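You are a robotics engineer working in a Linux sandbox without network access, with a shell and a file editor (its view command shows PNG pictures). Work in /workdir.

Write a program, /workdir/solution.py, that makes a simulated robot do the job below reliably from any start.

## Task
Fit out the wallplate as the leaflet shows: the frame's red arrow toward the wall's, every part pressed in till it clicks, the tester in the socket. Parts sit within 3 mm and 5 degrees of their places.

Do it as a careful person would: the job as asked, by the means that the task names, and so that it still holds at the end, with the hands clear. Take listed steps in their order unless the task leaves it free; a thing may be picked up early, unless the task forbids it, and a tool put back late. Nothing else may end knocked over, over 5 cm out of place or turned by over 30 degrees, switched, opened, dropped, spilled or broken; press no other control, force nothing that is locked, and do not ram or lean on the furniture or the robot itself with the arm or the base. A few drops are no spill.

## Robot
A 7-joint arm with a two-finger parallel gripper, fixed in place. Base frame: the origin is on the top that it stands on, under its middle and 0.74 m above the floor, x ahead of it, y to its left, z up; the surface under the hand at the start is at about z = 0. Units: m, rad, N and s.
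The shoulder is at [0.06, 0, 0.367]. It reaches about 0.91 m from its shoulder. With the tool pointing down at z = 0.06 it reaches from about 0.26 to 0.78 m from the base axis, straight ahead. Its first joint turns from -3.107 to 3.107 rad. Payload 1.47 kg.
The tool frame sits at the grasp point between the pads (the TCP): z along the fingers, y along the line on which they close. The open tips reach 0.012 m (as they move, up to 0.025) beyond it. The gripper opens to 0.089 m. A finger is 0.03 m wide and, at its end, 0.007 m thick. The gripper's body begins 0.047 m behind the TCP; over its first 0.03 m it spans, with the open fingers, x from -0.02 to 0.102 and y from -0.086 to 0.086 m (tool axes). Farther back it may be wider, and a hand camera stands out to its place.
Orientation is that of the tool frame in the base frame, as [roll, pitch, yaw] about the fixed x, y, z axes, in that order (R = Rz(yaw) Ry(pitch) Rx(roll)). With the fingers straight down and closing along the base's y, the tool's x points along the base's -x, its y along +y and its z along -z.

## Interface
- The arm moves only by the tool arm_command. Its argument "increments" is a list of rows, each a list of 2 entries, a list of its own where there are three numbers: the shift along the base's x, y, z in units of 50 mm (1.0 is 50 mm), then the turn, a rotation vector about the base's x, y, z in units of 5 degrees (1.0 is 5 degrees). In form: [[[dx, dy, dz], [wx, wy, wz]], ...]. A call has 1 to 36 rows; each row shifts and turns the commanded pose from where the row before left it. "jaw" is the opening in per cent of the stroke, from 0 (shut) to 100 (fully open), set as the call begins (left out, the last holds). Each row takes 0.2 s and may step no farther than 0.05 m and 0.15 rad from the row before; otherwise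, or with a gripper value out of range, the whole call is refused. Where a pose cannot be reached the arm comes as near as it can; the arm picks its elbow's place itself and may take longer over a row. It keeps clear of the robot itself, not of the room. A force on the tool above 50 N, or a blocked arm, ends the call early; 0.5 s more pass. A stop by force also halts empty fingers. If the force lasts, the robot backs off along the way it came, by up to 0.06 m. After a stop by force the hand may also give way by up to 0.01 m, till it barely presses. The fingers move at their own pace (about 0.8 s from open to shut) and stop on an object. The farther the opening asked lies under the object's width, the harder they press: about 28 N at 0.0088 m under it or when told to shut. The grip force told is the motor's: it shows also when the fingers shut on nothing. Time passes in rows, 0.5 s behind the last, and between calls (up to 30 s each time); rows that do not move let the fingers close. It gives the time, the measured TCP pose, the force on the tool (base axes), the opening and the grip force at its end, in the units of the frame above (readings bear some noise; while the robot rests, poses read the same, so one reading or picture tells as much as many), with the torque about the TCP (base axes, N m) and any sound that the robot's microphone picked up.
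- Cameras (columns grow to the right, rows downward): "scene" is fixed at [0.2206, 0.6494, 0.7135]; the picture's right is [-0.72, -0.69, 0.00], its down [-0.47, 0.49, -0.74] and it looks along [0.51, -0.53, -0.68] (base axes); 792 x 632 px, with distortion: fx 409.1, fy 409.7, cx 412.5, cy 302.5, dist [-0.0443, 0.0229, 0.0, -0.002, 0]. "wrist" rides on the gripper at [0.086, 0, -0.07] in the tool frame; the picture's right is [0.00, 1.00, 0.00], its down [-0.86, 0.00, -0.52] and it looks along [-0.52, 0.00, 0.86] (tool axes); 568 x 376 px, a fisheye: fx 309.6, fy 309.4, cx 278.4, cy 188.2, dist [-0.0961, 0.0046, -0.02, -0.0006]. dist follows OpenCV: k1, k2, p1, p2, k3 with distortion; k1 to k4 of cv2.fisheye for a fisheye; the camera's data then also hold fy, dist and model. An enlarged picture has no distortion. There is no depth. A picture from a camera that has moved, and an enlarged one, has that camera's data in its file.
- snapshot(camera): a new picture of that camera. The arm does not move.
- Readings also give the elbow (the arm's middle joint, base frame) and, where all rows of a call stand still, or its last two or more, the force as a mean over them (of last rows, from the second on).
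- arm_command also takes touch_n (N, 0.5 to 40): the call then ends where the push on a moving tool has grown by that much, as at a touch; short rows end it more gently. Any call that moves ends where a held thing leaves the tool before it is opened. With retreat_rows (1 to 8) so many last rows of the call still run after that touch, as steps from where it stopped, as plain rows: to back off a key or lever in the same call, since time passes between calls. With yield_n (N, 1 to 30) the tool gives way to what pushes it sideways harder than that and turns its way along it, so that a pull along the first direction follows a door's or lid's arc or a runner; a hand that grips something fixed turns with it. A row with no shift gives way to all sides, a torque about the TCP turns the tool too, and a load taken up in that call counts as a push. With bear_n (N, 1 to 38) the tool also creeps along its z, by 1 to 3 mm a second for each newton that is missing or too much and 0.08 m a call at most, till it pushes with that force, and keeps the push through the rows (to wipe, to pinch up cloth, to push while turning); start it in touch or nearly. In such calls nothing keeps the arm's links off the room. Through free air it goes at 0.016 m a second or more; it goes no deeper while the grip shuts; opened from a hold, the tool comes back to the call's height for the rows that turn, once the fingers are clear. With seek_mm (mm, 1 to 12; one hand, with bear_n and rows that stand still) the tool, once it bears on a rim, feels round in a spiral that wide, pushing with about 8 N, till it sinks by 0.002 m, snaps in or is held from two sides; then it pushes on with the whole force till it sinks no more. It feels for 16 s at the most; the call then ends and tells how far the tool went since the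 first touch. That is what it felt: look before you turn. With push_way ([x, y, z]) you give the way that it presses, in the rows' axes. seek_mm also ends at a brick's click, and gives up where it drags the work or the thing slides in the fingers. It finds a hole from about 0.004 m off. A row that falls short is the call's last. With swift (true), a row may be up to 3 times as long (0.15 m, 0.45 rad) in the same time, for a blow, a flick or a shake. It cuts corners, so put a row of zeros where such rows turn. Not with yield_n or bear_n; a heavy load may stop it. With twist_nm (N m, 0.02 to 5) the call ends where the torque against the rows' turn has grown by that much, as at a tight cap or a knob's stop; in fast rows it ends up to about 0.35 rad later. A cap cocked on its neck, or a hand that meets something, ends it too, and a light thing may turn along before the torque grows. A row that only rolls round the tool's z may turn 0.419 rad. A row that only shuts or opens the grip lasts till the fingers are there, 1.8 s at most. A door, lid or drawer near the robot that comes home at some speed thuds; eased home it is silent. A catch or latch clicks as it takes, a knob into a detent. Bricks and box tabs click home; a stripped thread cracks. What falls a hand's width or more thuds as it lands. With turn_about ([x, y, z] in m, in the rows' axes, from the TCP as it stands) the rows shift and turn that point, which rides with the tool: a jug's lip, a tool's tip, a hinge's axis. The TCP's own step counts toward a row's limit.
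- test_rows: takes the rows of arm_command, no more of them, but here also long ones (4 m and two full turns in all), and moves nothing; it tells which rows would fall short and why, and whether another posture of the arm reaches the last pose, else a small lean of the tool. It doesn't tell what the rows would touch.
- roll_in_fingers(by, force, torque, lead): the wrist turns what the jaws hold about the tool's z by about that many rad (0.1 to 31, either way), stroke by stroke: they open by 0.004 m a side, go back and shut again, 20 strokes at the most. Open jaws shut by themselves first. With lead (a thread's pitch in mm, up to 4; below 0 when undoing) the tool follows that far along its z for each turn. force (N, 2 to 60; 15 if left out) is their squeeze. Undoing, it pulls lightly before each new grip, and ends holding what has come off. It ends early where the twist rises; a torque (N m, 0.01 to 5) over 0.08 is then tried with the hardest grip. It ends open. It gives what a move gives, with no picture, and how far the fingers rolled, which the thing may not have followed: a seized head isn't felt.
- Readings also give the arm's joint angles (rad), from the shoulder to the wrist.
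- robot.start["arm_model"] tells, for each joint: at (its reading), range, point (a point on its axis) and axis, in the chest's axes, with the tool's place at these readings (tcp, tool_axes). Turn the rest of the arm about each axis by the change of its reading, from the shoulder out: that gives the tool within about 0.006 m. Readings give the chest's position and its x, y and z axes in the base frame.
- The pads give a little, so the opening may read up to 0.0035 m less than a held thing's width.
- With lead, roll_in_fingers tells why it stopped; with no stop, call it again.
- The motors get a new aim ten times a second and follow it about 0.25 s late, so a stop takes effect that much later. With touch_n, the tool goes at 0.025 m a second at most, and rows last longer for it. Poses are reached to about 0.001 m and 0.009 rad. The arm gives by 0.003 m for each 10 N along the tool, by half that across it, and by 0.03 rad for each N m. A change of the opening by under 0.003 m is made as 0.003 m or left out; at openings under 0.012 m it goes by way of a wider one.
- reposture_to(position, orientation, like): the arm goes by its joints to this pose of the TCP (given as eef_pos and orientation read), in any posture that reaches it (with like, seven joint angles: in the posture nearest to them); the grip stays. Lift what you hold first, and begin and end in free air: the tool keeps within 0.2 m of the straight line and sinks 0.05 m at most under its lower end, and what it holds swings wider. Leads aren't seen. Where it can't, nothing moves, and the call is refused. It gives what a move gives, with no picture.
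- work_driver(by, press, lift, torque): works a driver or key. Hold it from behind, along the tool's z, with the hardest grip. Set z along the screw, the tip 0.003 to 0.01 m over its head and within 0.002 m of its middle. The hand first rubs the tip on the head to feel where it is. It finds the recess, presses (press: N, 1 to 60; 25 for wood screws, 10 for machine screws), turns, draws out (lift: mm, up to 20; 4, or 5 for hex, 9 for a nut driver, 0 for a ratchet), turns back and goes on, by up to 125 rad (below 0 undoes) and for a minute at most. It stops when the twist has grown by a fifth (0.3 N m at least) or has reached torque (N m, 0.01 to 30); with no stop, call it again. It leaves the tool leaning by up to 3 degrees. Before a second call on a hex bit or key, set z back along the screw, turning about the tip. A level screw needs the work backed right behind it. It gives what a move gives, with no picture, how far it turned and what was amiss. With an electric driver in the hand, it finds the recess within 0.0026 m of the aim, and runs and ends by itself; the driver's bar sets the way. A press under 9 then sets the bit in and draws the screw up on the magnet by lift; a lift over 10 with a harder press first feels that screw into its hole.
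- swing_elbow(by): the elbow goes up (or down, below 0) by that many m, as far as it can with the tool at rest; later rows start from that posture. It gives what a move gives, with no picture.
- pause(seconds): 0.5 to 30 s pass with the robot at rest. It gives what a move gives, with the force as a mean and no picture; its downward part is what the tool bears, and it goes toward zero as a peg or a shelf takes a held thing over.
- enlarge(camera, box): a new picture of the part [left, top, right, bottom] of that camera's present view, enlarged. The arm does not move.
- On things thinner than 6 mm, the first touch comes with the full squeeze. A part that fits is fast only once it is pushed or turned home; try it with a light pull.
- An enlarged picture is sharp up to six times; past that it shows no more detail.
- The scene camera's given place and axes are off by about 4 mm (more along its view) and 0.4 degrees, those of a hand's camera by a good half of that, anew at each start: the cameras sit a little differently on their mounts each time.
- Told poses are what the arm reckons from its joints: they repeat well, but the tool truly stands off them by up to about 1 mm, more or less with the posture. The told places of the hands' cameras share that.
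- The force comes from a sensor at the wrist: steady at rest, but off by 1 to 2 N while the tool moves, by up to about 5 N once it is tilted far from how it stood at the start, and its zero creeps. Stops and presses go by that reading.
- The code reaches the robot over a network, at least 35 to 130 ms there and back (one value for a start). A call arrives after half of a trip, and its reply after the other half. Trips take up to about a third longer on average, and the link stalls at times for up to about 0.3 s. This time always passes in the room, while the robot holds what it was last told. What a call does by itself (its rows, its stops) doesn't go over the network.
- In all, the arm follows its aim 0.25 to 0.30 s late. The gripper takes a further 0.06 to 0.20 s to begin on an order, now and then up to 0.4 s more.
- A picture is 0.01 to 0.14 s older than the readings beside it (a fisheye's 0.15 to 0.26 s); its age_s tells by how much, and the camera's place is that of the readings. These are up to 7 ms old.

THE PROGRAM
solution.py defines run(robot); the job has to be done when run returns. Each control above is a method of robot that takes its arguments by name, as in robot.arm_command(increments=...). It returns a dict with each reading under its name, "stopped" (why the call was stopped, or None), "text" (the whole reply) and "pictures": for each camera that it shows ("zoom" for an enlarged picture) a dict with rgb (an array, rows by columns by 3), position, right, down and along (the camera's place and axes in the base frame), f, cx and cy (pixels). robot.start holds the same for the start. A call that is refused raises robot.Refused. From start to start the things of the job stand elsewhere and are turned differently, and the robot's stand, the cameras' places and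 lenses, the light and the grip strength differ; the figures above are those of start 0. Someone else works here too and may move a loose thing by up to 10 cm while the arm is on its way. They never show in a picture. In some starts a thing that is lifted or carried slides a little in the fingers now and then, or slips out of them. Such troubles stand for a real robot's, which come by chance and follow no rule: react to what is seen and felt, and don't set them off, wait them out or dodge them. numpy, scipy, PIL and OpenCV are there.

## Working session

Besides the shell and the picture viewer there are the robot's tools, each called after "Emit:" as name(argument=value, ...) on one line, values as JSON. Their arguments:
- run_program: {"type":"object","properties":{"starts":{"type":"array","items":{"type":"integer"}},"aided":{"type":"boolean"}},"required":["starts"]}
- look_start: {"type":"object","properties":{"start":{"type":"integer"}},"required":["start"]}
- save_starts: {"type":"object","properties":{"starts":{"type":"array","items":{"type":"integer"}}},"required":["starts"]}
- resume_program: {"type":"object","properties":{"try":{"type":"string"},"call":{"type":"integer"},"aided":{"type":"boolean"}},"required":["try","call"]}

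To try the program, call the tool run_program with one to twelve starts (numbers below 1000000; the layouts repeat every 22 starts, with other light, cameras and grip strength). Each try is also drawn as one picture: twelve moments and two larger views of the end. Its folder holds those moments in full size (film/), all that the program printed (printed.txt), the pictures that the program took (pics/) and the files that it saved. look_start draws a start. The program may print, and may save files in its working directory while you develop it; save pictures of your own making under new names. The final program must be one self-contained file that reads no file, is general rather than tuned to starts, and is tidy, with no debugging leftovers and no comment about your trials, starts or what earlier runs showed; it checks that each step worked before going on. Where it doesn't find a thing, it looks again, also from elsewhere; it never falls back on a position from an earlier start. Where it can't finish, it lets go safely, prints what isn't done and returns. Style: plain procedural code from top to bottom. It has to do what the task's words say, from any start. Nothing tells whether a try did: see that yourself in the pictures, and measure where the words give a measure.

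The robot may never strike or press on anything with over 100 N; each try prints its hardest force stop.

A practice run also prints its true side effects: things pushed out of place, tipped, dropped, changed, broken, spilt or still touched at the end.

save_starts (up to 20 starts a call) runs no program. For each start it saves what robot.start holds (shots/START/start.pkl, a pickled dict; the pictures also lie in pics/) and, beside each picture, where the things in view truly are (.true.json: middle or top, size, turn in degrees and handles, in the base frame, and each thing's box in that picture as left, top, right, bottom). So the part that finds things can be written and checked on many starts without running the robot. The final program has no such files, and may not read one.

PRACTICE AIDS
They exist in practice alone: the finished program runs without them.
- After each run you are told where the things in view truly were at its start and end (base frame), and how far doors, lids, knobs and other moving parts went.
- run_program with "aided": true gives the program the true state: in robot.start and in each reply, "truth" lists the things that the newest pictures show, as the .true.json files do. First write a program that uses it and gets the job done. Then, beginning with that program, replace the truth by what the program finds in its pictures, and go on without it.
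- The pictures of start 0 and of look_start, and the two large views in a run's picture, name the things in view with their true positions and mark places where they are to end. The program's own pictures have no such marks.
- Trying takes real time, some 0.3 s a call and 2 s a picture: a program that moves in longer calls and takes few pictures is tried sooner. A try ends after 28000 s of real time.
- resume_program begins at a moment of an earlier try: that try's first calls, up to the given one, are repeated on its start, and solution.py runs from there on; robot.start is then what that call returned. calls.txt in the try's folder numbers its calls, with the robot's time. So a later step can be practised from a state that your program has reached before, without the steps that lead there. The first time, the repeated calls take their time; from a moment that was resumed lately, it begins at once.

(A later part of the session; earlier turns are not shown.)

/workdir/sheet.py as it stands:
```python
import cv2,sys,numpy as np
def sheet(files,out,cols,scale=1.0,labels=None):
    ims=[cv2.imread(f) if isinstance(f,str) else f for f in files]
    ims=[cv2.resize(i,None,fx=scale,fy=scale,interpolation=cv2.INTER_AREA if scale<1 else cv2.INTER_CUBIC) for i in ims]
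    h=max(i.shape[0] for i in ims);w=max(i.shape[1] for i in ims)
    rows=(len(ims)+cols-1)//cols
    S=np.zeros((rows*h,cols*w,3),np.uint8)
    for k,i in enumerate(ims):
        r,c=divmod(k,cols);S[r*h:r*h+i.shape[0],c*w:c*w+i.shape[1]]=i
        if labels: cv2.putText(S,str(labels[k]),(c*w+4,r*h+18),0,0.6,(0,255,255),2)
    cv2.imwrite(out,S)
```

View /workdir/tmp/s1.png

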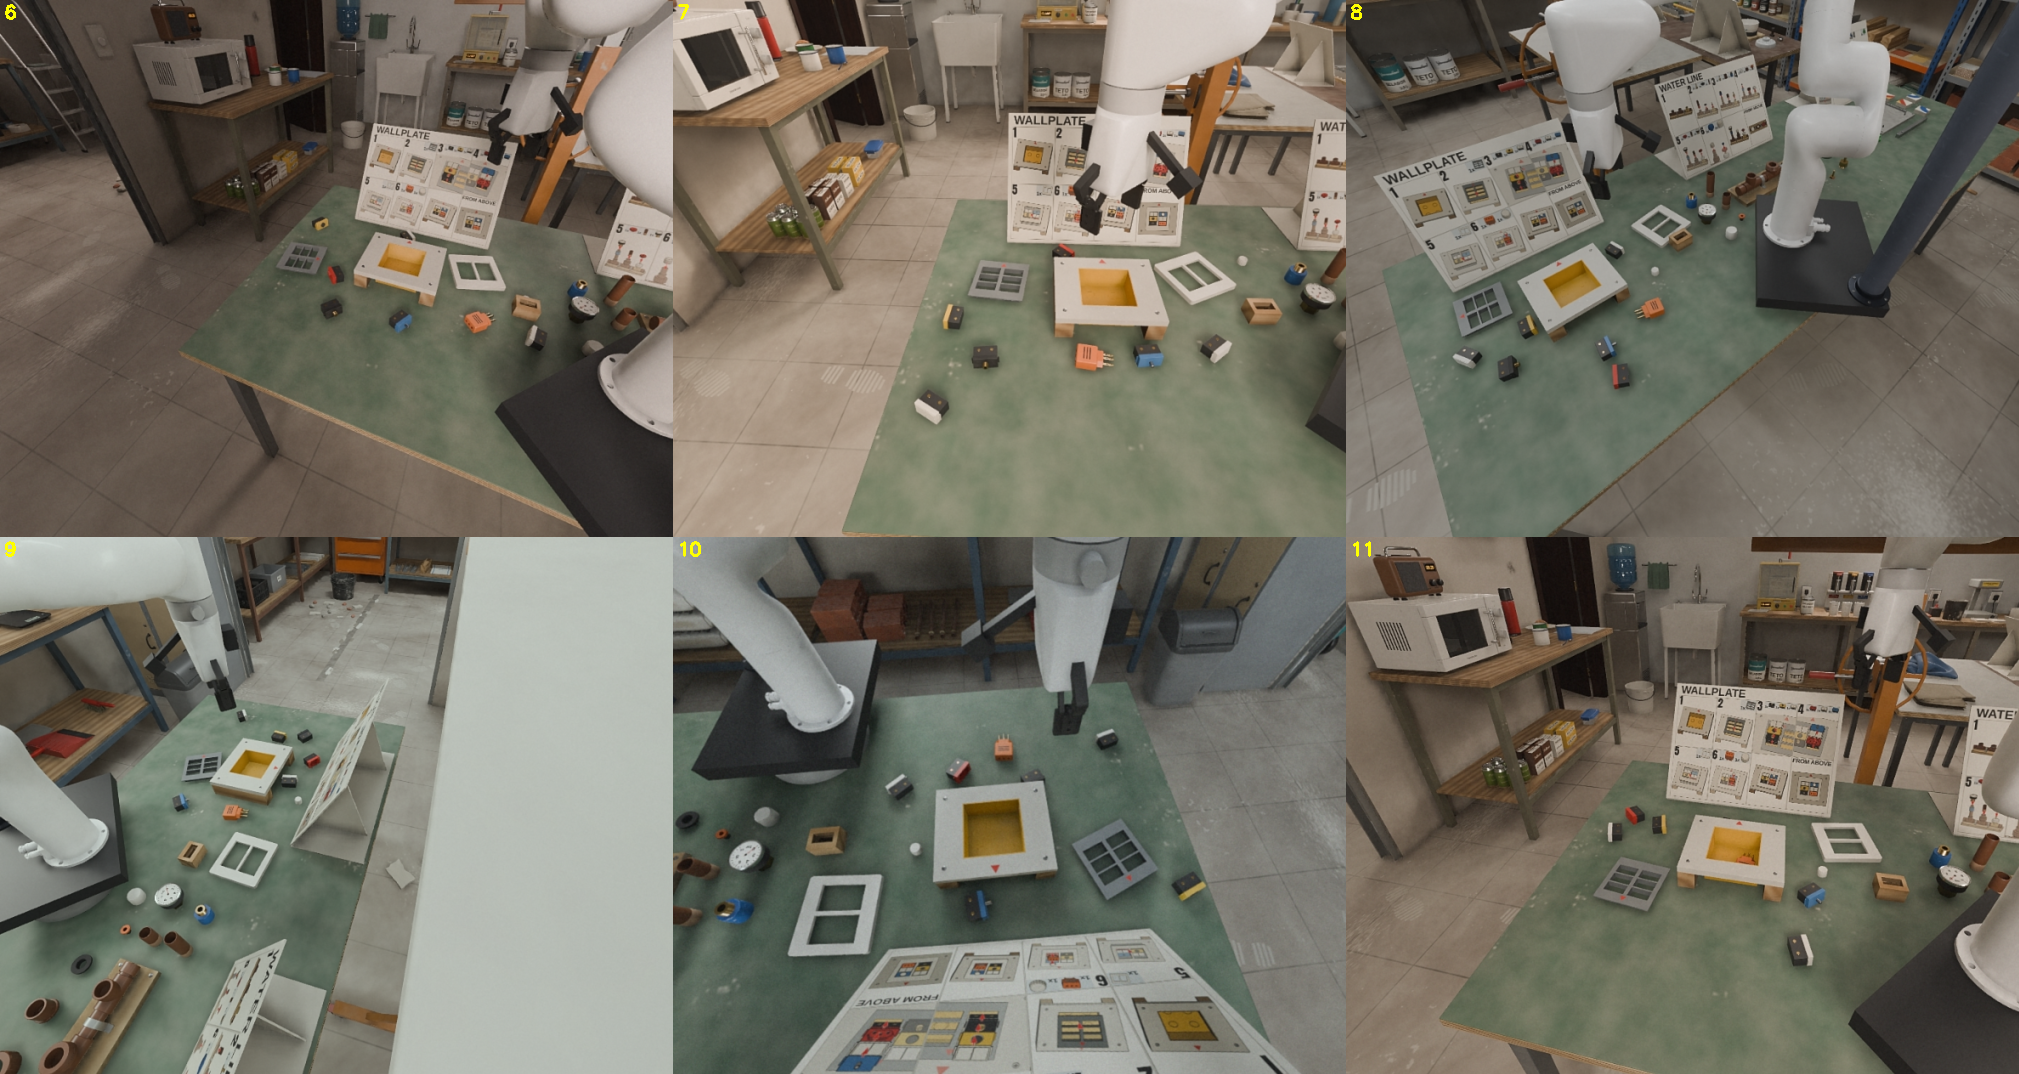

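```bash
cd /workdir && python3 -c "
from sheet import *
sheet([f'shots/{i}/pics/000_scene.png' for i in range(12,18)],'tmp/s2.png',3,0.85,list(range(12,18)))
L=[18,19,20,21,22,44]
sheet([f'shots/{i}/pics/000_scene.png' for i in L],'tmp/s3.png',3,0.85,L)
import json,pickle
for i in [20,21,22,23,44]:
    d=pickle.load(open(f'shots/{i}/start.pkl','rb'))
    p=d['pictures']['scene'];w=d['pictures']['wrist']
    print(i,d['eef_pos'],p['position'],p['along'],p['f'],p['rgb'].shape,w['f'],w['rgb'].shape,w['model'],d['chest position'])
    T={}
    for c in ('scene','wrist'):
        for t in json.load(open(f'shots/{i}/pics/000_{c}.true.json'))['things']:
            T[(t['name'],tuple(t['centre']))]=t
    for t in T.values(): print('    ',t['name'],t['centre'],t['yaw'],t['tilt'])
for i in list(range(24))+[44]:
    d=pickle.load(open(f'shots/{i}/start.pkl','rb'));w=d['pictures']['wrist']
    print(i,w['f'],w['cx'],w['cy'],w['dist'],np.round(w['position']-d['eef_pos'],4),w['along'],d['joint angles'])
"

```

```text
20 [0.4618, -0.0259, 0.294] [ 0.2204 -0.4996  0.7132] [ 0.39    0.2827 -0.8763] 397.5 (632, 792, 3) 309.6 (376, 568, 3) fisheye [-0.0001, 0.0, 0.3671]
     grey support frame [0.661, -0.304, 0.006] 164.0 0
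     white switch module [0.789, -0.274, 0.011] -117.0 85
     white switch module [0.324, -0.271, 0.011] 107.0 85
     blue dimmer module [0.271, -0.19, 0.012] -152.0 85
     yellow bell push module [0.662, -0.141, 0.011] -26.0 85
     black aerial module [0.774, -0.133, 0.012] -84.0 85
     red socket module [0.488, -0.334, 0.011] 12.0 85
     white cover plate [0.195, -0.337, 0.006] -61.0 0
     white dimmer knob [0.509, -0.092, 0.008] 123.0 0
     orange socket tester [0.359, -0.129, 0.011] 158.0 90
21 [-0.1162, -0.5201, 0.2777] [ 0.3995 -0.6499  0.7132] [-0.403   0.1523 -0.9025] 340.9 (632, 792, 3) 309.6 (376, 568, 3) fisheye [0.0001, 0.0002, 0.3669]
     grey support frame [0.238, -0.689, 0.006] -77.0 0
     white switch module [0.353, -0.608, 0.011] 105.0 85
     white switch module [0.296, -0.223, 0.011] 104.0 85
     blue dimmer module [0.2, -0.324, 0.012] 65.0 85
     yellow bell push module [0.502, -0.585, 0.011] -18.0 85
     black aerial module [0.404, -0.524, 0.012] 27.0 85
     red socket module [0.26, -0.42, 0.011] -180.0 85
     white cover plate [-0.018, -0.409, 0.006] 141.0 0
     white dimmer knob [0.057, -0.19, 0.008] 147.0 0
     orange socket tester [0.125, -0.287, 0.011] 12.0 90
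     leaflet [-0.035, -0.693, 0.133] 134.0 0
     blue adaptor [-0.184, -0.255, 0.021] 135.0 0
     pressure gauge [-0.117, -0.202, 0.023] 135.0 0
     long brown pipe [-0.237, -0.202, 0.043] 135.0 0
22 [0.436, 0.1929, 0.3256] [0.2203 0.6493 0.7133] [ 0.2623 -0.5387 -0.8006] 420.4 (632, 792, 3) 309.6 (376, 568, 3) fisheye [0.0001, 0.0001, 0.3668]
     grey support frame [0.365, 0.366, 0.006] 55.0 0
     white switch module [0.636, 0.323, 0.011] 151.0 85
     white switch module [0.276, 0.04, 0.011] -78.0 85
     blue dimmer module [0.567, 0.091, 0.012] -8.0 85
     yellow bell push module [0.678, 0.219, 0.011] 82.0 85
     black aerial module [0.539, 0.566, 0.012] -22.0 85
     red socket module [0.328, 0.244, 0.011] 116.0 85
     white cover plate [0.384, -0.144, 0.006] -81.0 0
     white dimmer knob [0.376, 0.048, 0.008] 77.0 0
     orange socket tester [0.277, 0.179, 0.011] -176.0 90
     leaflet [0.709, -0.02, 0.133] -137.0 0
23 [0.4619, 0.03, 0.2693] [0.3998 0.4996 0.7126] [-0.1452 -0.3407 -0.9289] 373.1 (632, 792, 3) 309.6 (376, 568, 3) fisheye [-0.0001, 0.0, 0.367]
     grey support frame [0.723, 0.287, 0.006] -140.0 0
     white switch module [0.497, 0.341, 0.011] 164.0 85
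     white switch module [0.385, 0.199, 0.011] -57.0 85
     blue dimmer module [0.281, 0.219, 0.012] 117.0 85
     yellow bell push module [0.655, 0.388, 0.011] 62.0 85
     black aerial module [0.423, 0.26, 0.012] -6.0 85
     red socket module [0.52, 0.514, 0.011] 96.0 85
     white cover plate [0.463, -0.02, 0.006] -7.0 0
     white dimmer knob [0.288, -0.026, 0.008] 3.0 0
     orange socket tester [0.664, 0.119, 0.011] 116.0 90
     leaflet [0.73, -0.064, 0.133] -138.0 0
     pressure gauge [0.272, -0.117, 0.023] -135.0 0
     blue adaptor [0.325, -0.184, 0.021] -135.0 0
     white test cap [0.198, -0.064, 0.013] -135.0 0
     long brown pipe [0.272, -0.237, 0.043] -135.0 0
     short brown pipe [0.219, -0.184, 0.026] -135.0 0
44 [0.2394, 0.3956, 0.2714] [ 0.2205 -0.4992  0.7135] [ 0.384   0.6828 -0.6215] 369.8 (632, 792, 3) 309.6 (376, 568, 3) fisheye [-0.0, 0.0002, 0.367]
     grey support frame [0.365, 0.366, 0.006] 55.0 0
     white switch module [0.636, 0.323, 0.011] 151.0 85
     white switch module [0.276, 0.04, 0.011] -78.0 85
     blue dimmer module [0.567, 0.091, 0.012] -8.0 85
     yellow bell push module [0.678, 0.219, 0.011] 82.0 85
     black aerial module [0.539, 0.566, 0.012] -22.0 85
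     red socket module [0.328, 0.244, 0.011] 116.0 85
     white cover plate [0.384, -0.144, 0.006] -81.0 0
     white dimmer knob [0.376, 0.048, 0.008] 77.0 0
     orange socket tester [0.277, 0.179, 0.011] -176.0 90
0 309.6 278.4 188.2 [-0.0961  0.0046 -0.02   -0.0006] [-0.0859  0.0001  0.0707] [ 0.5173  0.0014 -0.8558] [-1.784, -0.939, 1.175, 2.19, 0.845, 1.482, 2.21]
1 309.6 278.4 188.2 [-0.0961  0.0046 -0.02   -0.0006] [-0.0857 -0.0001  0.0707] [ 5.168e-01 -5.000e-04 -8.561e-01] [0.813, -0.367, 0.129, 2.498, 0.054, 1.007, -2.239]
2 309.6 278.4 188.2 [-0.0961  0.0046 -0.02   -0.0006] [-0.0861 -0.0004  0.0705] [ 0.5183  0.0026 -0.8551] [1.332, -0.59, -1.225, 2.314, -0.613, 1.131, -2.681]
3 309.6 278.4 188.2 [-0.0961  0.0046 -0.02   -0.0006] [-0.0858  0.0001  0.0711] [ 5.163e-01  7.000e-04 -8.564e-01] [-1.292, 0.042, -0.021, 1.988, 0.002, 1.112, 1.827]
4 309.6 278.4 188.2 [-0.0961  0.0046 -0.02   -0.0006] [-0.0853  0.0001  0.0706] [ 0.5159 -0.     -0.8567] [-0.834, -0.171, 0.45, 2.283, 0.087, 1.016, 2.704]
5 309.6 278.4 188.2 [-0.0961  0.0046 -0.02   -0.0006] [-0.0857 -0.0001  0.0708] [ 5.178e-01  2.000e-04 -8.555e-01] [1.251, -0.738, -0.766, 2.361, -0.496, 1.386, -2.41]
6 309.6 278.4 188.2 [-0.0961  0.0046 -0.02   -0.0006] [-0.0853 -0.0001  0.071 ] [ 5.170e-01  2.000e-04 -8.559e-01] [1.457, 1.045, -1.969, 2.196, 0.923, 1.55, 2.3]
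7 309.6 278.4 188.2 [-0.0961  0.0046 -0.02   -0.0006] [-0.0858 -0.0001  0.0708] [ 0.5164  0.0019 -0.8563] [0.133, 0.124, 0.415, 2.101, -0.063, 0.927, -2.559]
8 309.6 278.4 188.2 [-0.0961  0.0046 -0.02   -0.0006] [-0.0858 -0.0004  0.0703] [ 0.518  -0.0009 -0.8554] [1.609, -0.579, -1.176, 2.276, -0.579, 1.178, -2.398]
9 309.6 278.4 188.2 [-0.0961  0.0046 -0.02   -0.0006] [-0.0857 -0.0003  0.0707] [ 0.5178 -0.0021 -0.8556] [1.401, -0.778, -1.087, 2.159, -0.679, 1.447, -2.578]
10 309.6 278.4 188.2 [-0.0961  0.0046 -0.02   -0.0006] [-0.0856 -0.0001  0.0704] [ 5.195e-01 -4.000e-04 -8.545e-01] [-0.297, 0.063, -0.15, 2.129, 0.014, 0.948, 2.688]
11 309.6 278.4 188.2 [-0.0961  0.0046 -0.02   -0.0006] [-0.0854  0.      0.0705] [ 5.163e-01 -2.000e-04 -8.564e-01] [-1.14, -0.232, 0.681, 2.136, 0.155, 1.192, 2.611]
12 309.6 278.4 188.2 [-0.0961  0.0046 -0.02   -0.0006] [-0.0854 -0.0005  0.0706] [ 5.155e-01 -3.000e-04 -8.569e-01] [-0.942, -0.312, 0.257, 2.395, 0.089, 1.052, 2.4]
13 309.6 278.4 188.2 [-0.0961  0.0046 -0.02   -0.0006] [-0.0853 -0.0001  0.0706] [ 0.5154  0.     -0.8569] [-0.894, -0.283, 0.504, 2.334, 0.155, 1.061, 2.66]
14 309.6 278.4 188.2 [-0.0961  0.0046 -0.02   -0.0006] [-0.086   0.0001  0.0708] [ 5.167e-01 -4.000e-04 -8.562e-01] [-1.18, 0.525, 1.569, 2.159, -0.609, 1.07, -2.431]
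15 309.6 278.4 188.2 [-0.0961  0.0046 -0.02   -0.0006] [-0.0857  0.      0.0706] [ 5.172e-01  6.000e-04 -8.558e-01] [1.065, -0.463, 0.108, 2.51, 0.054, 1.093, -2.005]
16 309.6 278.4 188.2 [-0.0961  0.0046 -0.02   -0.0006] [-0.0856  0.0001  0.071 ] [ 5.162e-01 -5.000e-04 -8.565e-01] [1.306, -0.667, -1.082, 2.3, -0.611, 1.258, -2.599]
17 309.6 278.4 188.2 [-0.0961  0.0046 -0.02   -0.0006] [-0.0859 -0.0004  0.0707] [ 5.164e-01  1.000e-04 -8.563e-01] [0.984, -0.52, -0.492, 2.466, -0.26, 1.157, -2.487]
18 309.6 278.4 188.2 [-0.0961  0.0046 -0.02   -0.0006] [-0.0855  0.      0.0706] [ 5.161e-01  5.000e-04 -8.566e-01] [0.56, -0.108, 0.113, 2.368, 0.016, 0.881, -2.478]
19 309.6 278.4 188.2 [-0.0961  0.0046 -0.02   -0.0006] [-0.0855 -0.0006  0.0707] [ 5.160e-01 -1.000e-04 -8.566e-01] [1.763, -0.478, -1.23, 2.056, -0.469, 1.29, -2.429]
20 309.6 278.4 188.2 [-0.0961  0.0046 -0.02   -0.0006] [-0.0858  0.      0.0708] [ 0.5156  0.0013 -0.8569] [1.267, -0.572, -1.194, 2.304, -0.585, 1.143, -2.735]
21 309.6 278.4 188.2 [-0.0961  0.0046 -0.02   -0.0006] [-0.0856  0.      0.0706] [ 0.516   0.0016 -0.8566] [-1.796, 0.309, -0.113, 1.794, 0.04, 1.044, 1.216]
22 309.6 278.4 188.2 [-0.0961  0.0046 -0.02   -0.0006] [-0.0854  0.      0.0707] [ 0.5169  0.0015 -0.8561] [0.918, -0.166, -0.422, 2.21, -0.077, 1.084, -2.606]
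23 309.6 278.4 188.2 [-0.0961  0.0046 -0.02   -0.0006] [-0.0859 -0.0001  0.0709] [ 0.5172  0.001  -0.8558] [1.459, -0.579, -1.272, 2.34, -0.634, 1.086, -2.573]
44 309.6 278.4 188.2 [-0.0961  0.0046 -0.02   -0.0006] [-0.0858 -0.0003  0.071 ] [ 0.5171  0.0013 -0.8559] [1.049, -0.051, 0.094, 2.265, 0.005, 0.925, -2.002]
```

View /workdir/tmp/s2.png

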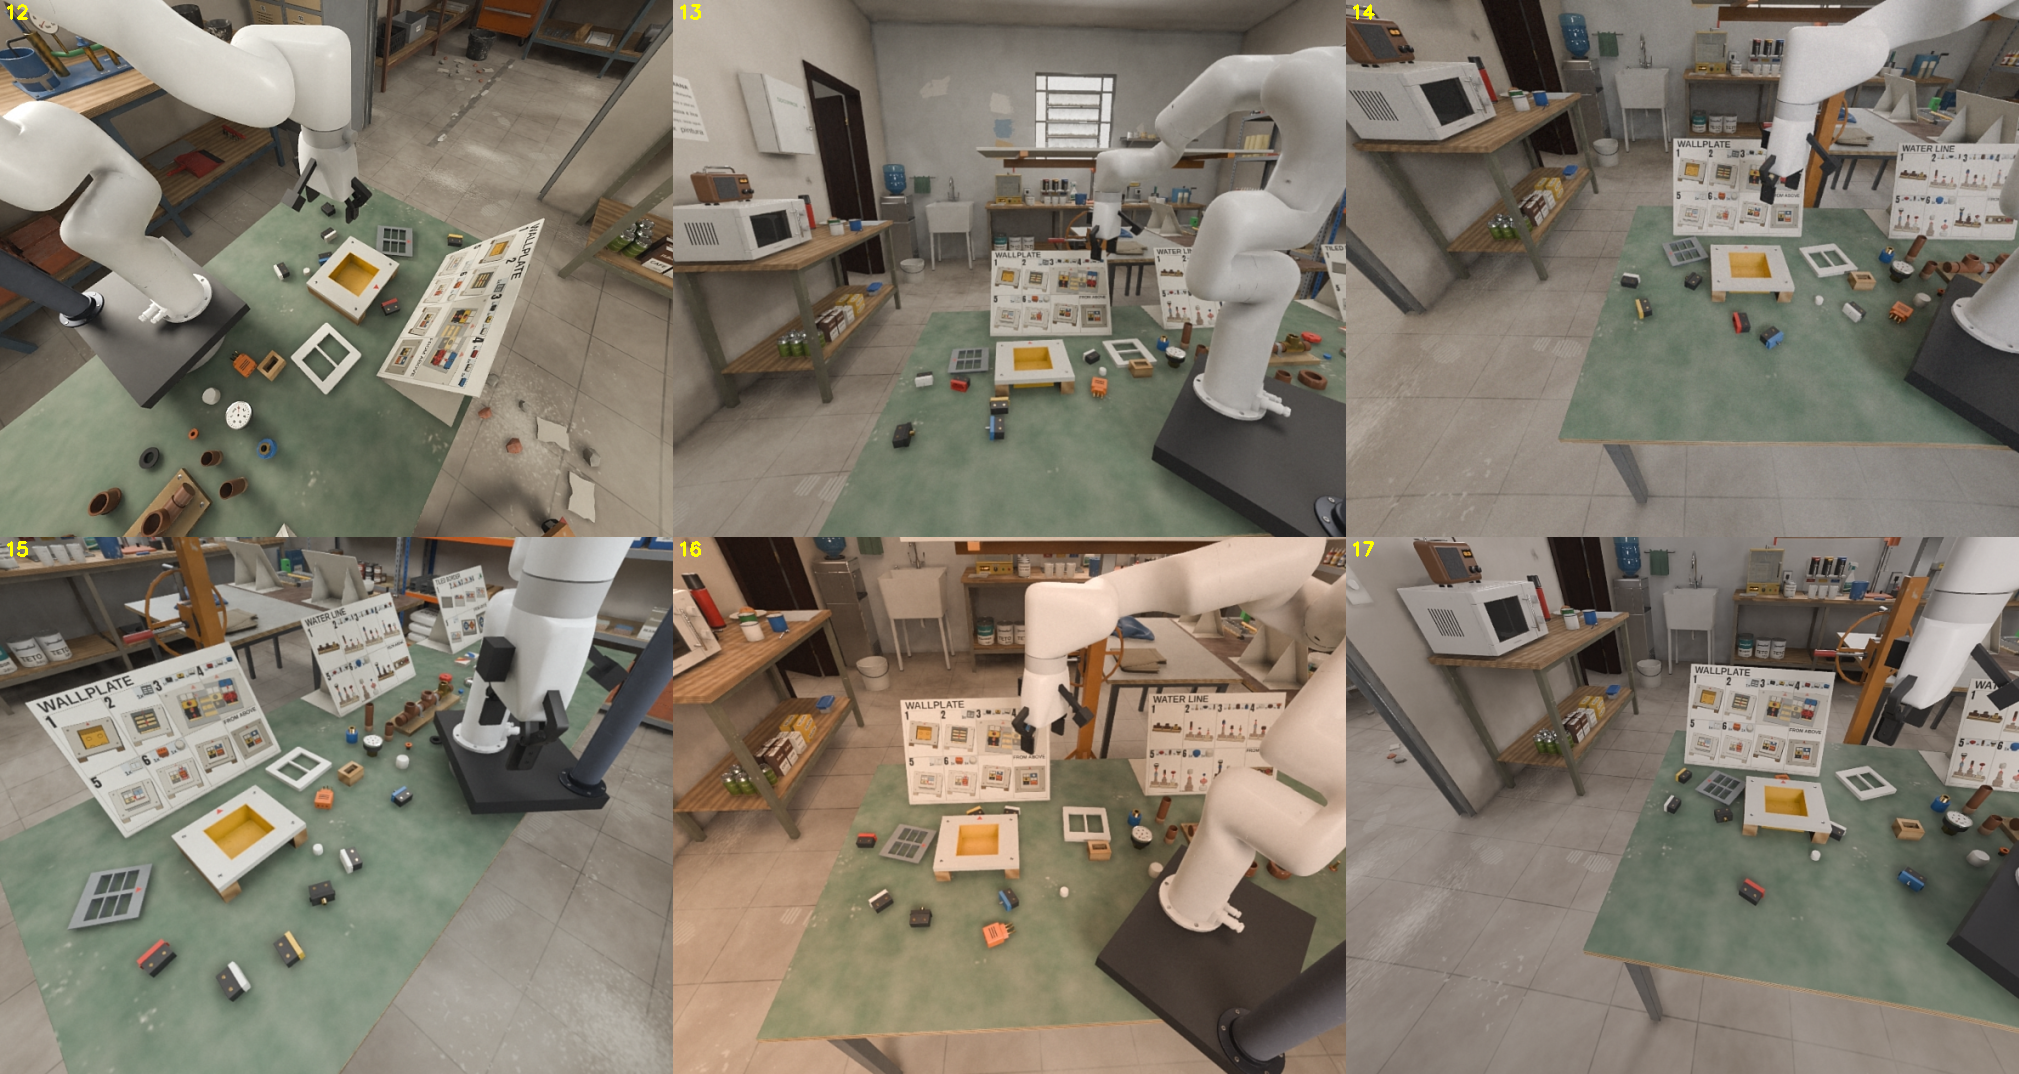

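View /workdir/tmp/s3.png

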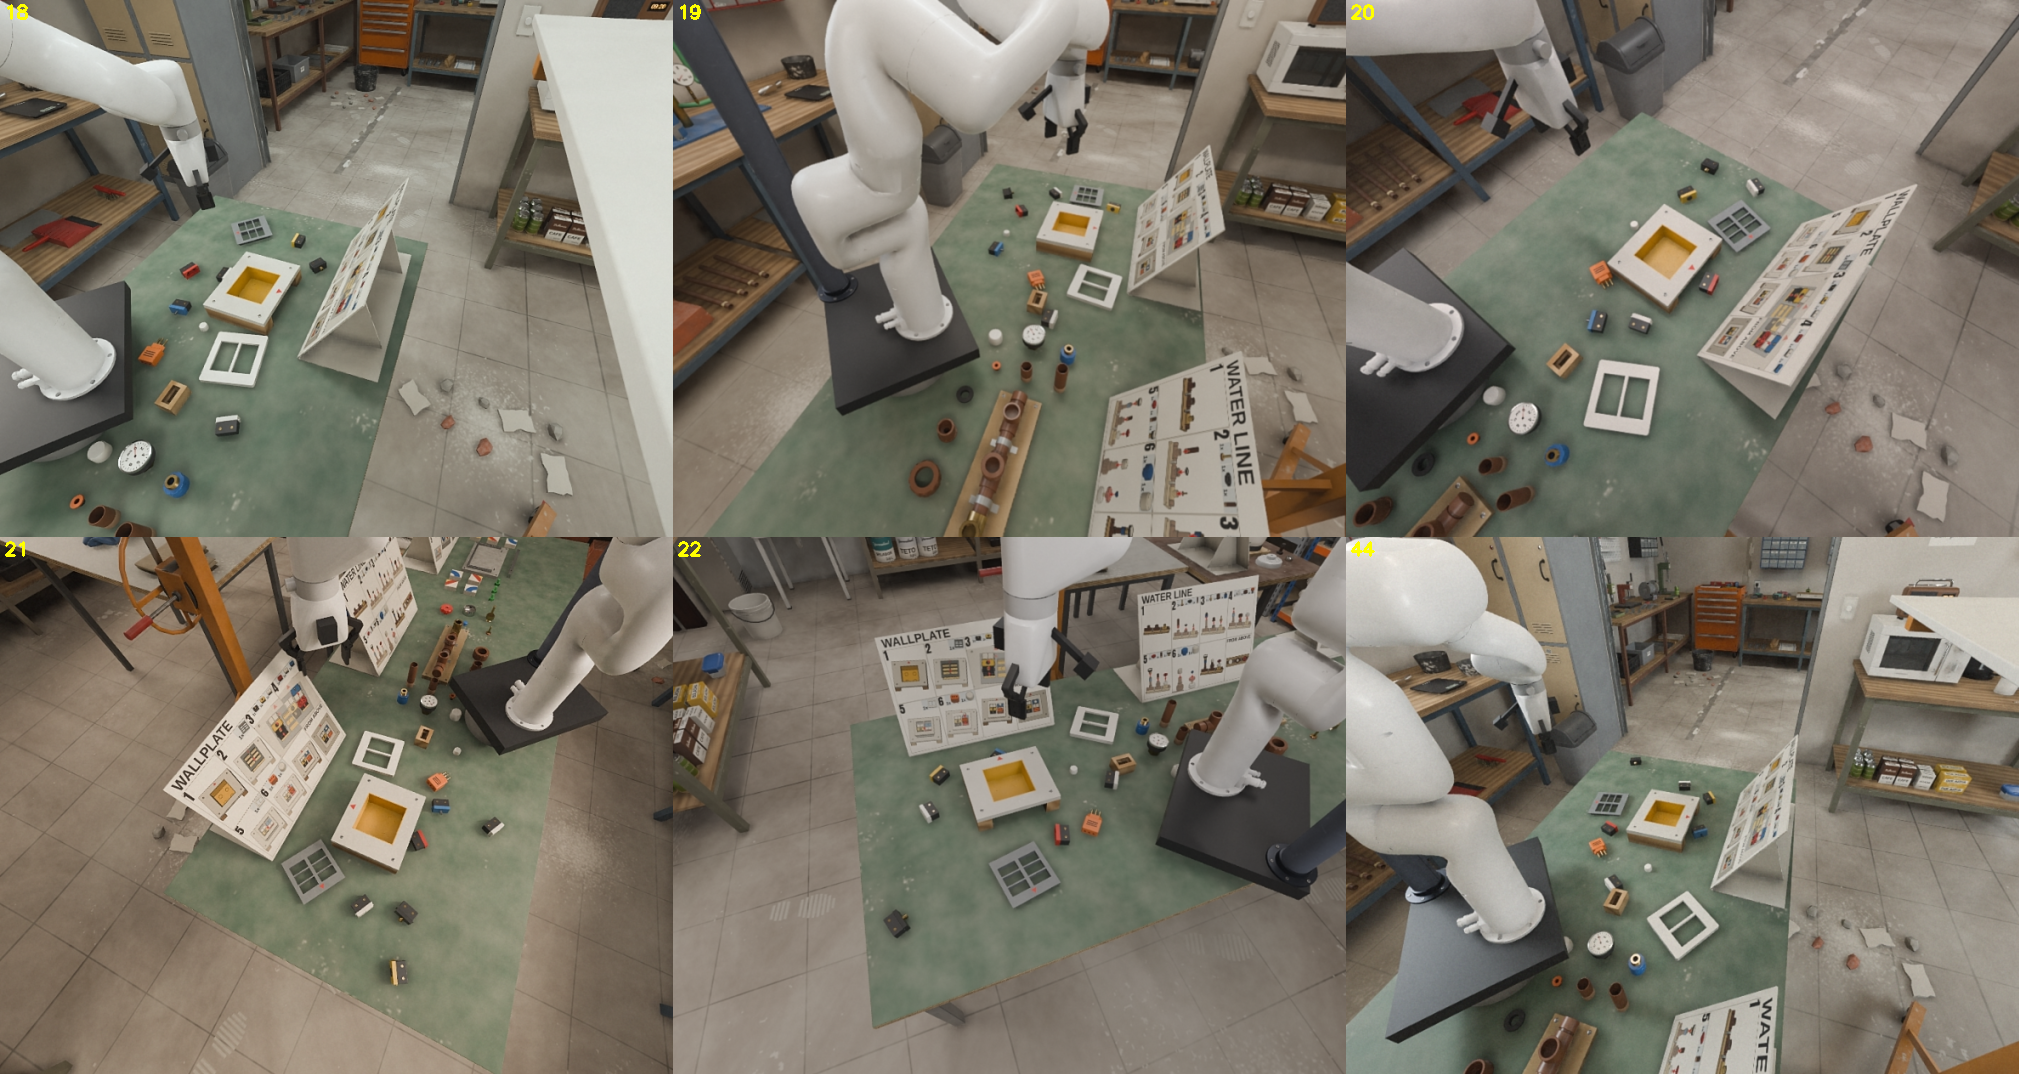

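```bash
cd /workdir && cat > solution.py <<'E'
import numpy as np, pickle
def run(robot):
    print(robot.start.get('truth'))
    boxes=[[365,180,555,320],[365,180,460,260],[455,180,555,260],[365,245,460,320],[455,245,555,320],[410,320,540,420],[420,435,520,525],[550,290,630,360],[580,355,645,415],[505,415,585,470],[285,470,335,520]]
    for b in boxes:
        r=robot.enlarge(camera='scene',box=b)
        print({k:(v if k!='pictures' else {c:{a:(x.shape if a=='rgb' else x) for a,x in p.items()} for c,p in v.items()}) for k,v in r.items() if k!='truth'})
    r=robot.enlarge(camera='wrist',box=[160,120,420,376])
    print({k:(v if k!='pictures' else {c:{a:(x.shape if a=='rgb' else x) for a,x in p.items()} for c,p in v.items()}) for k,v in r.items() if k!='truth'})
    r=robot.arm_command(increments=[[[0,0,0.2],[0,0,0]]])
    print({k:(v if k!='pictures' else {c:{a:(x.shape if a=='rgb' else x) for a,x in p.items()} for c,p in v.items()}) for k,v in r.items() if k!='truth'})
    r=robot.test_rows(increments=[[[0,0,-4],[0,0,0]],[[9,0,0],[0,0,0]]])
    print(r)
    print([a for a in dir(robot)])
E
```

```text
(no output)
```

Emit:
run_program(starts=[0], aided=true)

```text
start 0: the program ran to its end; ended at 2 s after 14 calls; force stops 0; side effects: none; picture: runs/004_start0/film.png
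truly, at the start (base frame, m): grey support frame middle [0.365, 0.366, 0.006], turned 55.0 degrees; white switch module middle [0.636, 0.323, 0.011], turned 151.0 degrees; white switch module middle [0.276, 0.04, 0.011], turned -78.0 degrees; blue dimmer module middle [0.567, 0.091, 0.012], turned -8.0 degrees; yellow bell push module middle [0.678, 0.219, 0.011], turned 82.0 degrees; black aerial module middle [0.539, 0.566, 0.012], turned -22.0 degrees; red socket module middle [0.328, 0.244, 0.011], turned 116.0 degrees; white cover plate middle [0.384, -0.144, 0.006], turned -81.0 degrees; white dimmer knob middle [0.376, 0.048, 0.008], turned 77.0 degrees; orange socket tester middle [0.277, 0.179, 0.011], turned -176.0 degrees; leaflet middle [0.709, -0.02, 0.133], turned -137.0 degrees; blue adaptor middle [0.255, -0.184, 0.021], turned -135.0 degrees; pressure gauge middle [0.202, -0.117, 0.023], turned -135.0 degrees; long brown pipe middle [0.202, -0.237, 0.043], turned -135.0 degrees; short brown pipe middle [0.149, -0.184, 0.026], turned -135.0 degrees
truly, at the end (base frame, m): grey support frame middle [0.365, 0.366, 0.006], turned 55.0 degrees; white switch module middle [0.636, 0.323, 0.011], turned 151.0 degrees; white switch module middle [0.276, 0.04, 0.011], turned -78.0 degrees; blue dimmer module middle [0.567, 0.091, 0.012], turned -8.0 degrees; yellow bell push module middle [0.678, 0.219, 0.011], turned 82.0 degrees; black aerial module middle [0.539, 0.566, 0.012], turned -22.0 degrees; red socket module middle [0.328, 0.244, 0.011], turned 116.0 degrees; white cover plate middle [0.384, -0.144, 0.006], turned -81.0 degrees; white dimmer knob middle [0.376, 0.048, 0.008], turned 77.0 degrees; orange socket tester middle [0.277, 0.179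, 0.011], turned -176.0 degrees; leaflet middle [0.709, -0.02, 0.133], turned -137.0 degrees; blue adaptor middle [0.255, -0.184, 0.021], turned -135.0 degrees; pressure gauge middle [0.202, -0.117, 0.023], turned -135.0 degrees; long brown pipe middle [0.202, -0.237, 0.043], turned -135.0 degrees; short brown pipe middle [0.149, -0.184, 0.026], turned -135.0 degrees
size': [0.047, 0.024, 0.03], 'yaw': 151.0, 'tilt': 85, 'foot_top_z': [-0.002, 0.024]}, {'name': 'white switch module', 'centre': [0.276, 0.04, 0.011], 'size': [0.047, 0.024, 0.03], 'yaw': -78.0, 'tilt': 85, 'foot_top_z': [-0.002, 0.024]}, {'name': 'blue dimmer module', 'centre': [0.567, 0.091, 0.012], 'size': [0.047, 0.024, 0.041], 'yaw': -8.0, 'tilt': 85, 'foot_top_z': [-0.002, 0.025]}, {'name': 'yellow bell push module', 'centre': [0.678, 0.219, 0.011], 'size': [0.047, 0.024, 0.032], 'yaw': 82.0, 'tilt': 85, 'foot_top_z': [-0.002, 0.024]}, {'name': 'black aerial module', 'centre': [0.539, 0.566, 0.012], 'size': [0.047, 0.024, 0.04], 'yaw': -22.0, 'tilt': 85, 'foot_top_z': [-0.002, 0.025]}, {'name': 'red socket module', 'centre': [0.328, 0.244, 0.011], 'size': [0.047, 0.024, 0.03], 'yaw': 116.0, 'tilt': 85, 'foot_top_z': [-0.002, 0.024]}, {'name': 'white cover plate', 'centre': [0.384, -0.144, 0.006], 'size': [0.124, 0.124, 0.011], 'yaw': -81.0, 'tilt': 0, 'foot_top_z': [0.0, 0.011]}, {'name': 'white dimmer knob', 'centre': [0.376, 0.048, 0.008], 'size': [0.02, 0.02, 0.015], 'yaw': 77.0, 'tilt': 0, 'foot_top_z': [0.0, 0.015]}, {'name': 'orange socket tester', 'centre': [0.277, 0.179, 0.011], 'size': [0.038, 0.022, 0.065], 'yaw': -176.0, 'tilt': 90, 'foot_top_z': [0.0, 0.022]}, {'name': 'leaflet', 'centre': [0.709, -0.02, 0.133], 'size': [0.42, 0.193, 0.265], 'yaw': -137.0, 'tilt': 0, 'foot_top_z': [0.0, 0.265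]}, {'name': 'blue adaptor', 'centre': [0.255, -0.184, 0.021], 'size': [0.034, 0.034, 0.043], 'yaw': -135.0, 'tilt': 0, 'foot_top_z': [0.0, 0.043]}, {'name': 'pressure gauge', 'centre': [0.202, -0.117, 0.023], 'size': [0.053, 0.053, 0.046], 'yaw': -135.0, 'tilt': 0, 'foot_top_z': [0.0, 0.046]}, {'name': 'long brown pipe', 'centre': [0.202, -0.237, 0.043], 'size': [0.025, 0.025, 0.085], 'yaw': -135.0, 'tilt': 0, 'foot_top_z': [0.0, 0.085]}, {'name': 'short brown pipe', 'centre': [0.149, -0.184, 0.026], 'size': [0.025, 0.025, 0.052], 'yaw': -135.0, 'tilt': 0, 'foot_top_z': [0.0, 0.052]}], 'pictures': {}}
['Refused', '__class__', '__delattr__', '__dict__', '__dir__', '__doc__', '__eq__', '__firstlineno__', '__format__', '__ge__', '__getattr__', '__getattribute__', '__getstate__', '__gt__', '__hash__', '__init__', '__init_subclass__', '__le__', '__lt__', '__module__', '__ne__', '__new__', '__reduce__', '__reduce_ex__', '__repr__', '__setattr__', '__sizeof__', '__static_attributes__', '__str__', '__subclasshook__', '__weakref__', '_answer', '_n', 'start']
```

```bash
cd /workdir/runs/004_start0 && ls . pics film && cat calls.txt && cut -c1-1200 printed.txt | tail -n +11
```

```text
.:
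calls.txt
film
film.png
pics
printed.txt
solution.py

film:
00_0s.png
01_0s.png
02_0s.png
03_0s.png
04_0s.png
05_0s.png
06_2s.png
07_2s.png
08_2s.png
09_2s.png
10_2s.png
11_2s.png

pics:
000_scene.json
000_scene.png
000_wrist.json
000_wrist.png
001_zoom.json
001_zoom.png
002_zoom.json
002_zoom.png
003_zoom.json
003_zoom.png
004_zoom.json
004_zoom.png
005_zoom.json
005_zoom.png
006_zoom.json
006_zoom.png
007_zoom.json
007_zoom.png
008_zoom.json
008_zoom.png
009_zoom.json
009_zoom.png
010_zoom.json
010_zoom.png
011_zoom.json
011_zoom.png
012_zoom.json
012_zoom.png
1 0.1 s enlarge
2 0.1 s enlarge
3 0.2 s enlarge
4 0.3 s enlarge
5 0.4 s enlarge
6 0.5 s enlarge
7 0.5 s enlarge
8 0.6 s enlarge
9 0.7 s enlarge
10 0.8 s enlarge
11 0.9 s enlarge
12 0.9 s enlarge
13 1.8 s arm_command
14 1.8 s test_rows
{'stopped': None, 'text': '9.64 times; it has an f, cx and cy of its own', '9.64 times; it has an f, cx and cy of its own': '', 'pictures': {'zoom': {'position': array([0.2206, 0.6494, 0.7135]), 'right': array([-0.7243, -0.6895,  0.    ]), 'down': array([-0.4657,  0.4892, -0.7374]), 'along': array([ 0.5084, -0.5341, -0.6755]), 'f': 3945.2, 'cx': -898.8, 'cy': -1047.6, 'age_s': 0.071, 'rgb': (632, 792, 3)}}}
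{'stopped': None, 'text': '12.29 times; it has an f, cx and cy of its own', '12.29 times; it has an f, cx and cy of its own': '', 'pictures': {'zoom': {'position': array([0.2206, 0.6494, 0.7135]), 'right': array([-0.7243, -0.6895,  0.    ]), 'down': array([-0.4657,  0.4892, -0.7374]), 'along': array([ 0.5084, -0.5341, -0.6755]), 'f': 5029.2, 'cx': 1666.4, 'cy': -2071.0, 'age_s': 0.084, 'rgb': (632, 792, 3)}}}
{'stopped': None, 'text': '1.60 times; it has an f, cx and cy of its own', '1.60 times; it has an f, cx and cy of its own': '', 'pictures': {'zoom': {'position': array([ 0.3675, -0.0937,  0.4011]), 'right': array([-1.3e-03,  1.0e+00,  6.0e-04]), 'down': array([8.558e-01, 8.000e-04, 5.173e-01]), 'along': array([ 0.5173,  0.0012, -0.8558]), 'f': 495.1, 'cx': 251.4, 'cy': 135.7, 'age_s': 0.17, 'rgb': (568, 568, 3)}}}
{'stopped': None, 'text': "t: 1.8\neef_pos: [0.4537, -0.0937, 0.3405]\norientation: [3.141, 0.002, -3.138]\ncontact_force: [0.1, -0.1, 0.0]\nmoment: [0.01, 0.01, 0.0]\ngrip_width: 0.0888\ngrasp_force: 0.0\njoint angles: [-1.782, -0.932, 1.155, 2.171, 0.829, 1.501, 2.217]\nelbow: [0.154, 0.2079, 0.5589]\njoints allow a turn about the tool's z of: [1.047, -5.76]\nchest position: [-0.0, 0.0, 0.367]\nchest axes: [[1.0, 0.0, 0.0], [0.0, 1.0, 0.0], [0.0, 0.0, 1.0]]", 't': 1.8, 'eef_pos': [0.4537, -0.0937, 0.3405], 'orientation': [3.141, 0.002, -3.138], 'contact_force': [0.1, -0.1, 0.0], 'moment': [0.01, 0.01, 0.0], 'grip_width': 0.0888, 'grasp_force': 0.0, 'joint angles': [-1.782, -0.932, 1.155, 2.171, 0.829, 1.501, 2.217], 'elbow': [0.154, 0.2079, 0.5589], "joints allow a turn about the tool's z of": [1.047, -5.76], 'chest position': [-0.0, 0.0, 0.367], 'chest axes': [[1.0, 0.0, 0.0], [0.0, 1.0, 0.0], [0.0, 0.0, 1.0]], 'pictures': {}}
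{'stopped': None, 'text': 'would fall short: row 2 (row 2: joint 1 at its end (1 is at the shoulder); short by 0.126 m and 0.0 rad; no clear posture reaches the last pose from here)', 'would fall short': 'row 2 (row 2: joint 1 at its end (1 is at the shoulder); short by 0.126 m and 0.0 rad; no clear posture reaches the last pose from here)', 'truth': [{'name': 'grey support frame', 'centre': [0.365, 0.366, 0.006], 'size': [0.112, 0.112, 0.012], 'yaw': 55.0, 'tilt': 0, 'foot_top_z': [0.0, 0.013]}, {'name': 'white switch module', 'centre': [0.636, 0.323, 0.011], 'size': [0.047, 0.024, 0.03], 'yaw': 151.0, 'tilt': 85, 'foot_top_z': [-0.002, 0.024]}, {'name': 'white switch module', 'centre': [0.276, 0.04, 0.011], 'size': [0.047, 0.024, 0.03], 'yaw': -78.0, 'tilt': 85, 'foot_top_z': [-0.002, 0.024]}, {'name': 'blue dimmer module', 'centre': [0.567, 0.091, 0.012], 'size': [0.047, 0.024, 0.041], 'yaw': -8.0, 'tilt': 85, 'foot_top_z': [-0.002, 0.025]}, {'name': 'yellow bell push module', 'centre': [0.678, 0.219, 0.011], 'size': [0.047, 0.024, 0.032], 'yaw': 82.0, 'tilt': 85, 'foot_top_z': [-0.002, 0.024]}, {'name': 'black aerial module', 'centre': [0.539, 0.566, 0.012], 'size': [0.047, 0.0
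['Refused', '__class__', '__delattr__', '__dict__', '__dir__', '__doc__', '__eq__', '__firstlineno__', '__format__', '__ge__', '__getattr__', '__getattribute__', '__getstate__', '__gt__', '__hash__', '__init__', '__init_subclass__', '__le__', '__lt__', '__module__', '__ne__', '__new__', '__reduce__', '__reduce_ex__', '__repr__', '__setattr__', '__sizeof__', '__static_attributes__', '__str__', '__subclasshook__', '__weakref__', '_answer', '_n', 'start']
```

View /workdir/runs/004_start0/pics/001_zoom.png

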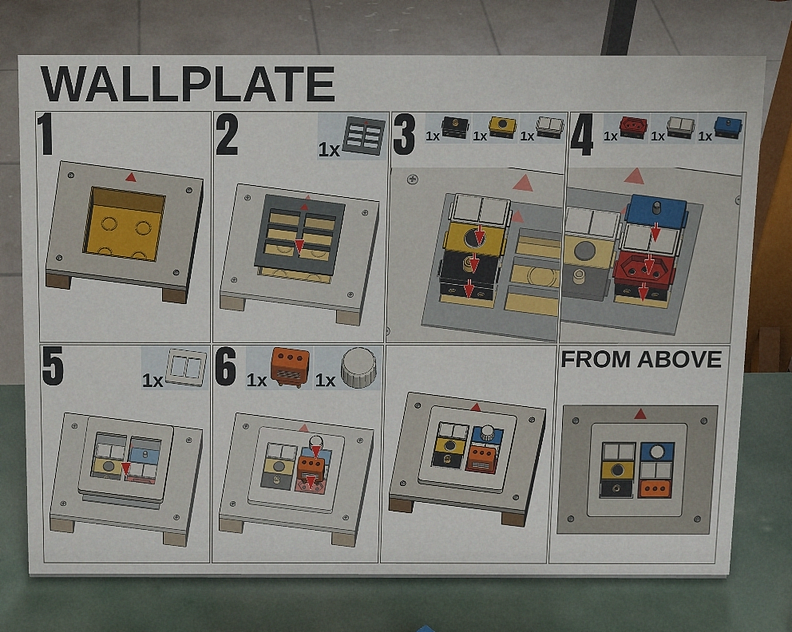

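```bash
cd /workdir && python3 -c "
from sheet import *
d='runs/004_start0/pics/'
sheet([d+f'{i:03d}_zoom.png' for i in (2,3,4,5)],'tmp/a.png',2,1.0)
sheet([d+f'{i:03d}_zoom.png' for i in (6,7,8,9,10,11)],'tmp/b.png',3,0.85)
"
```

```text
(no output)
```

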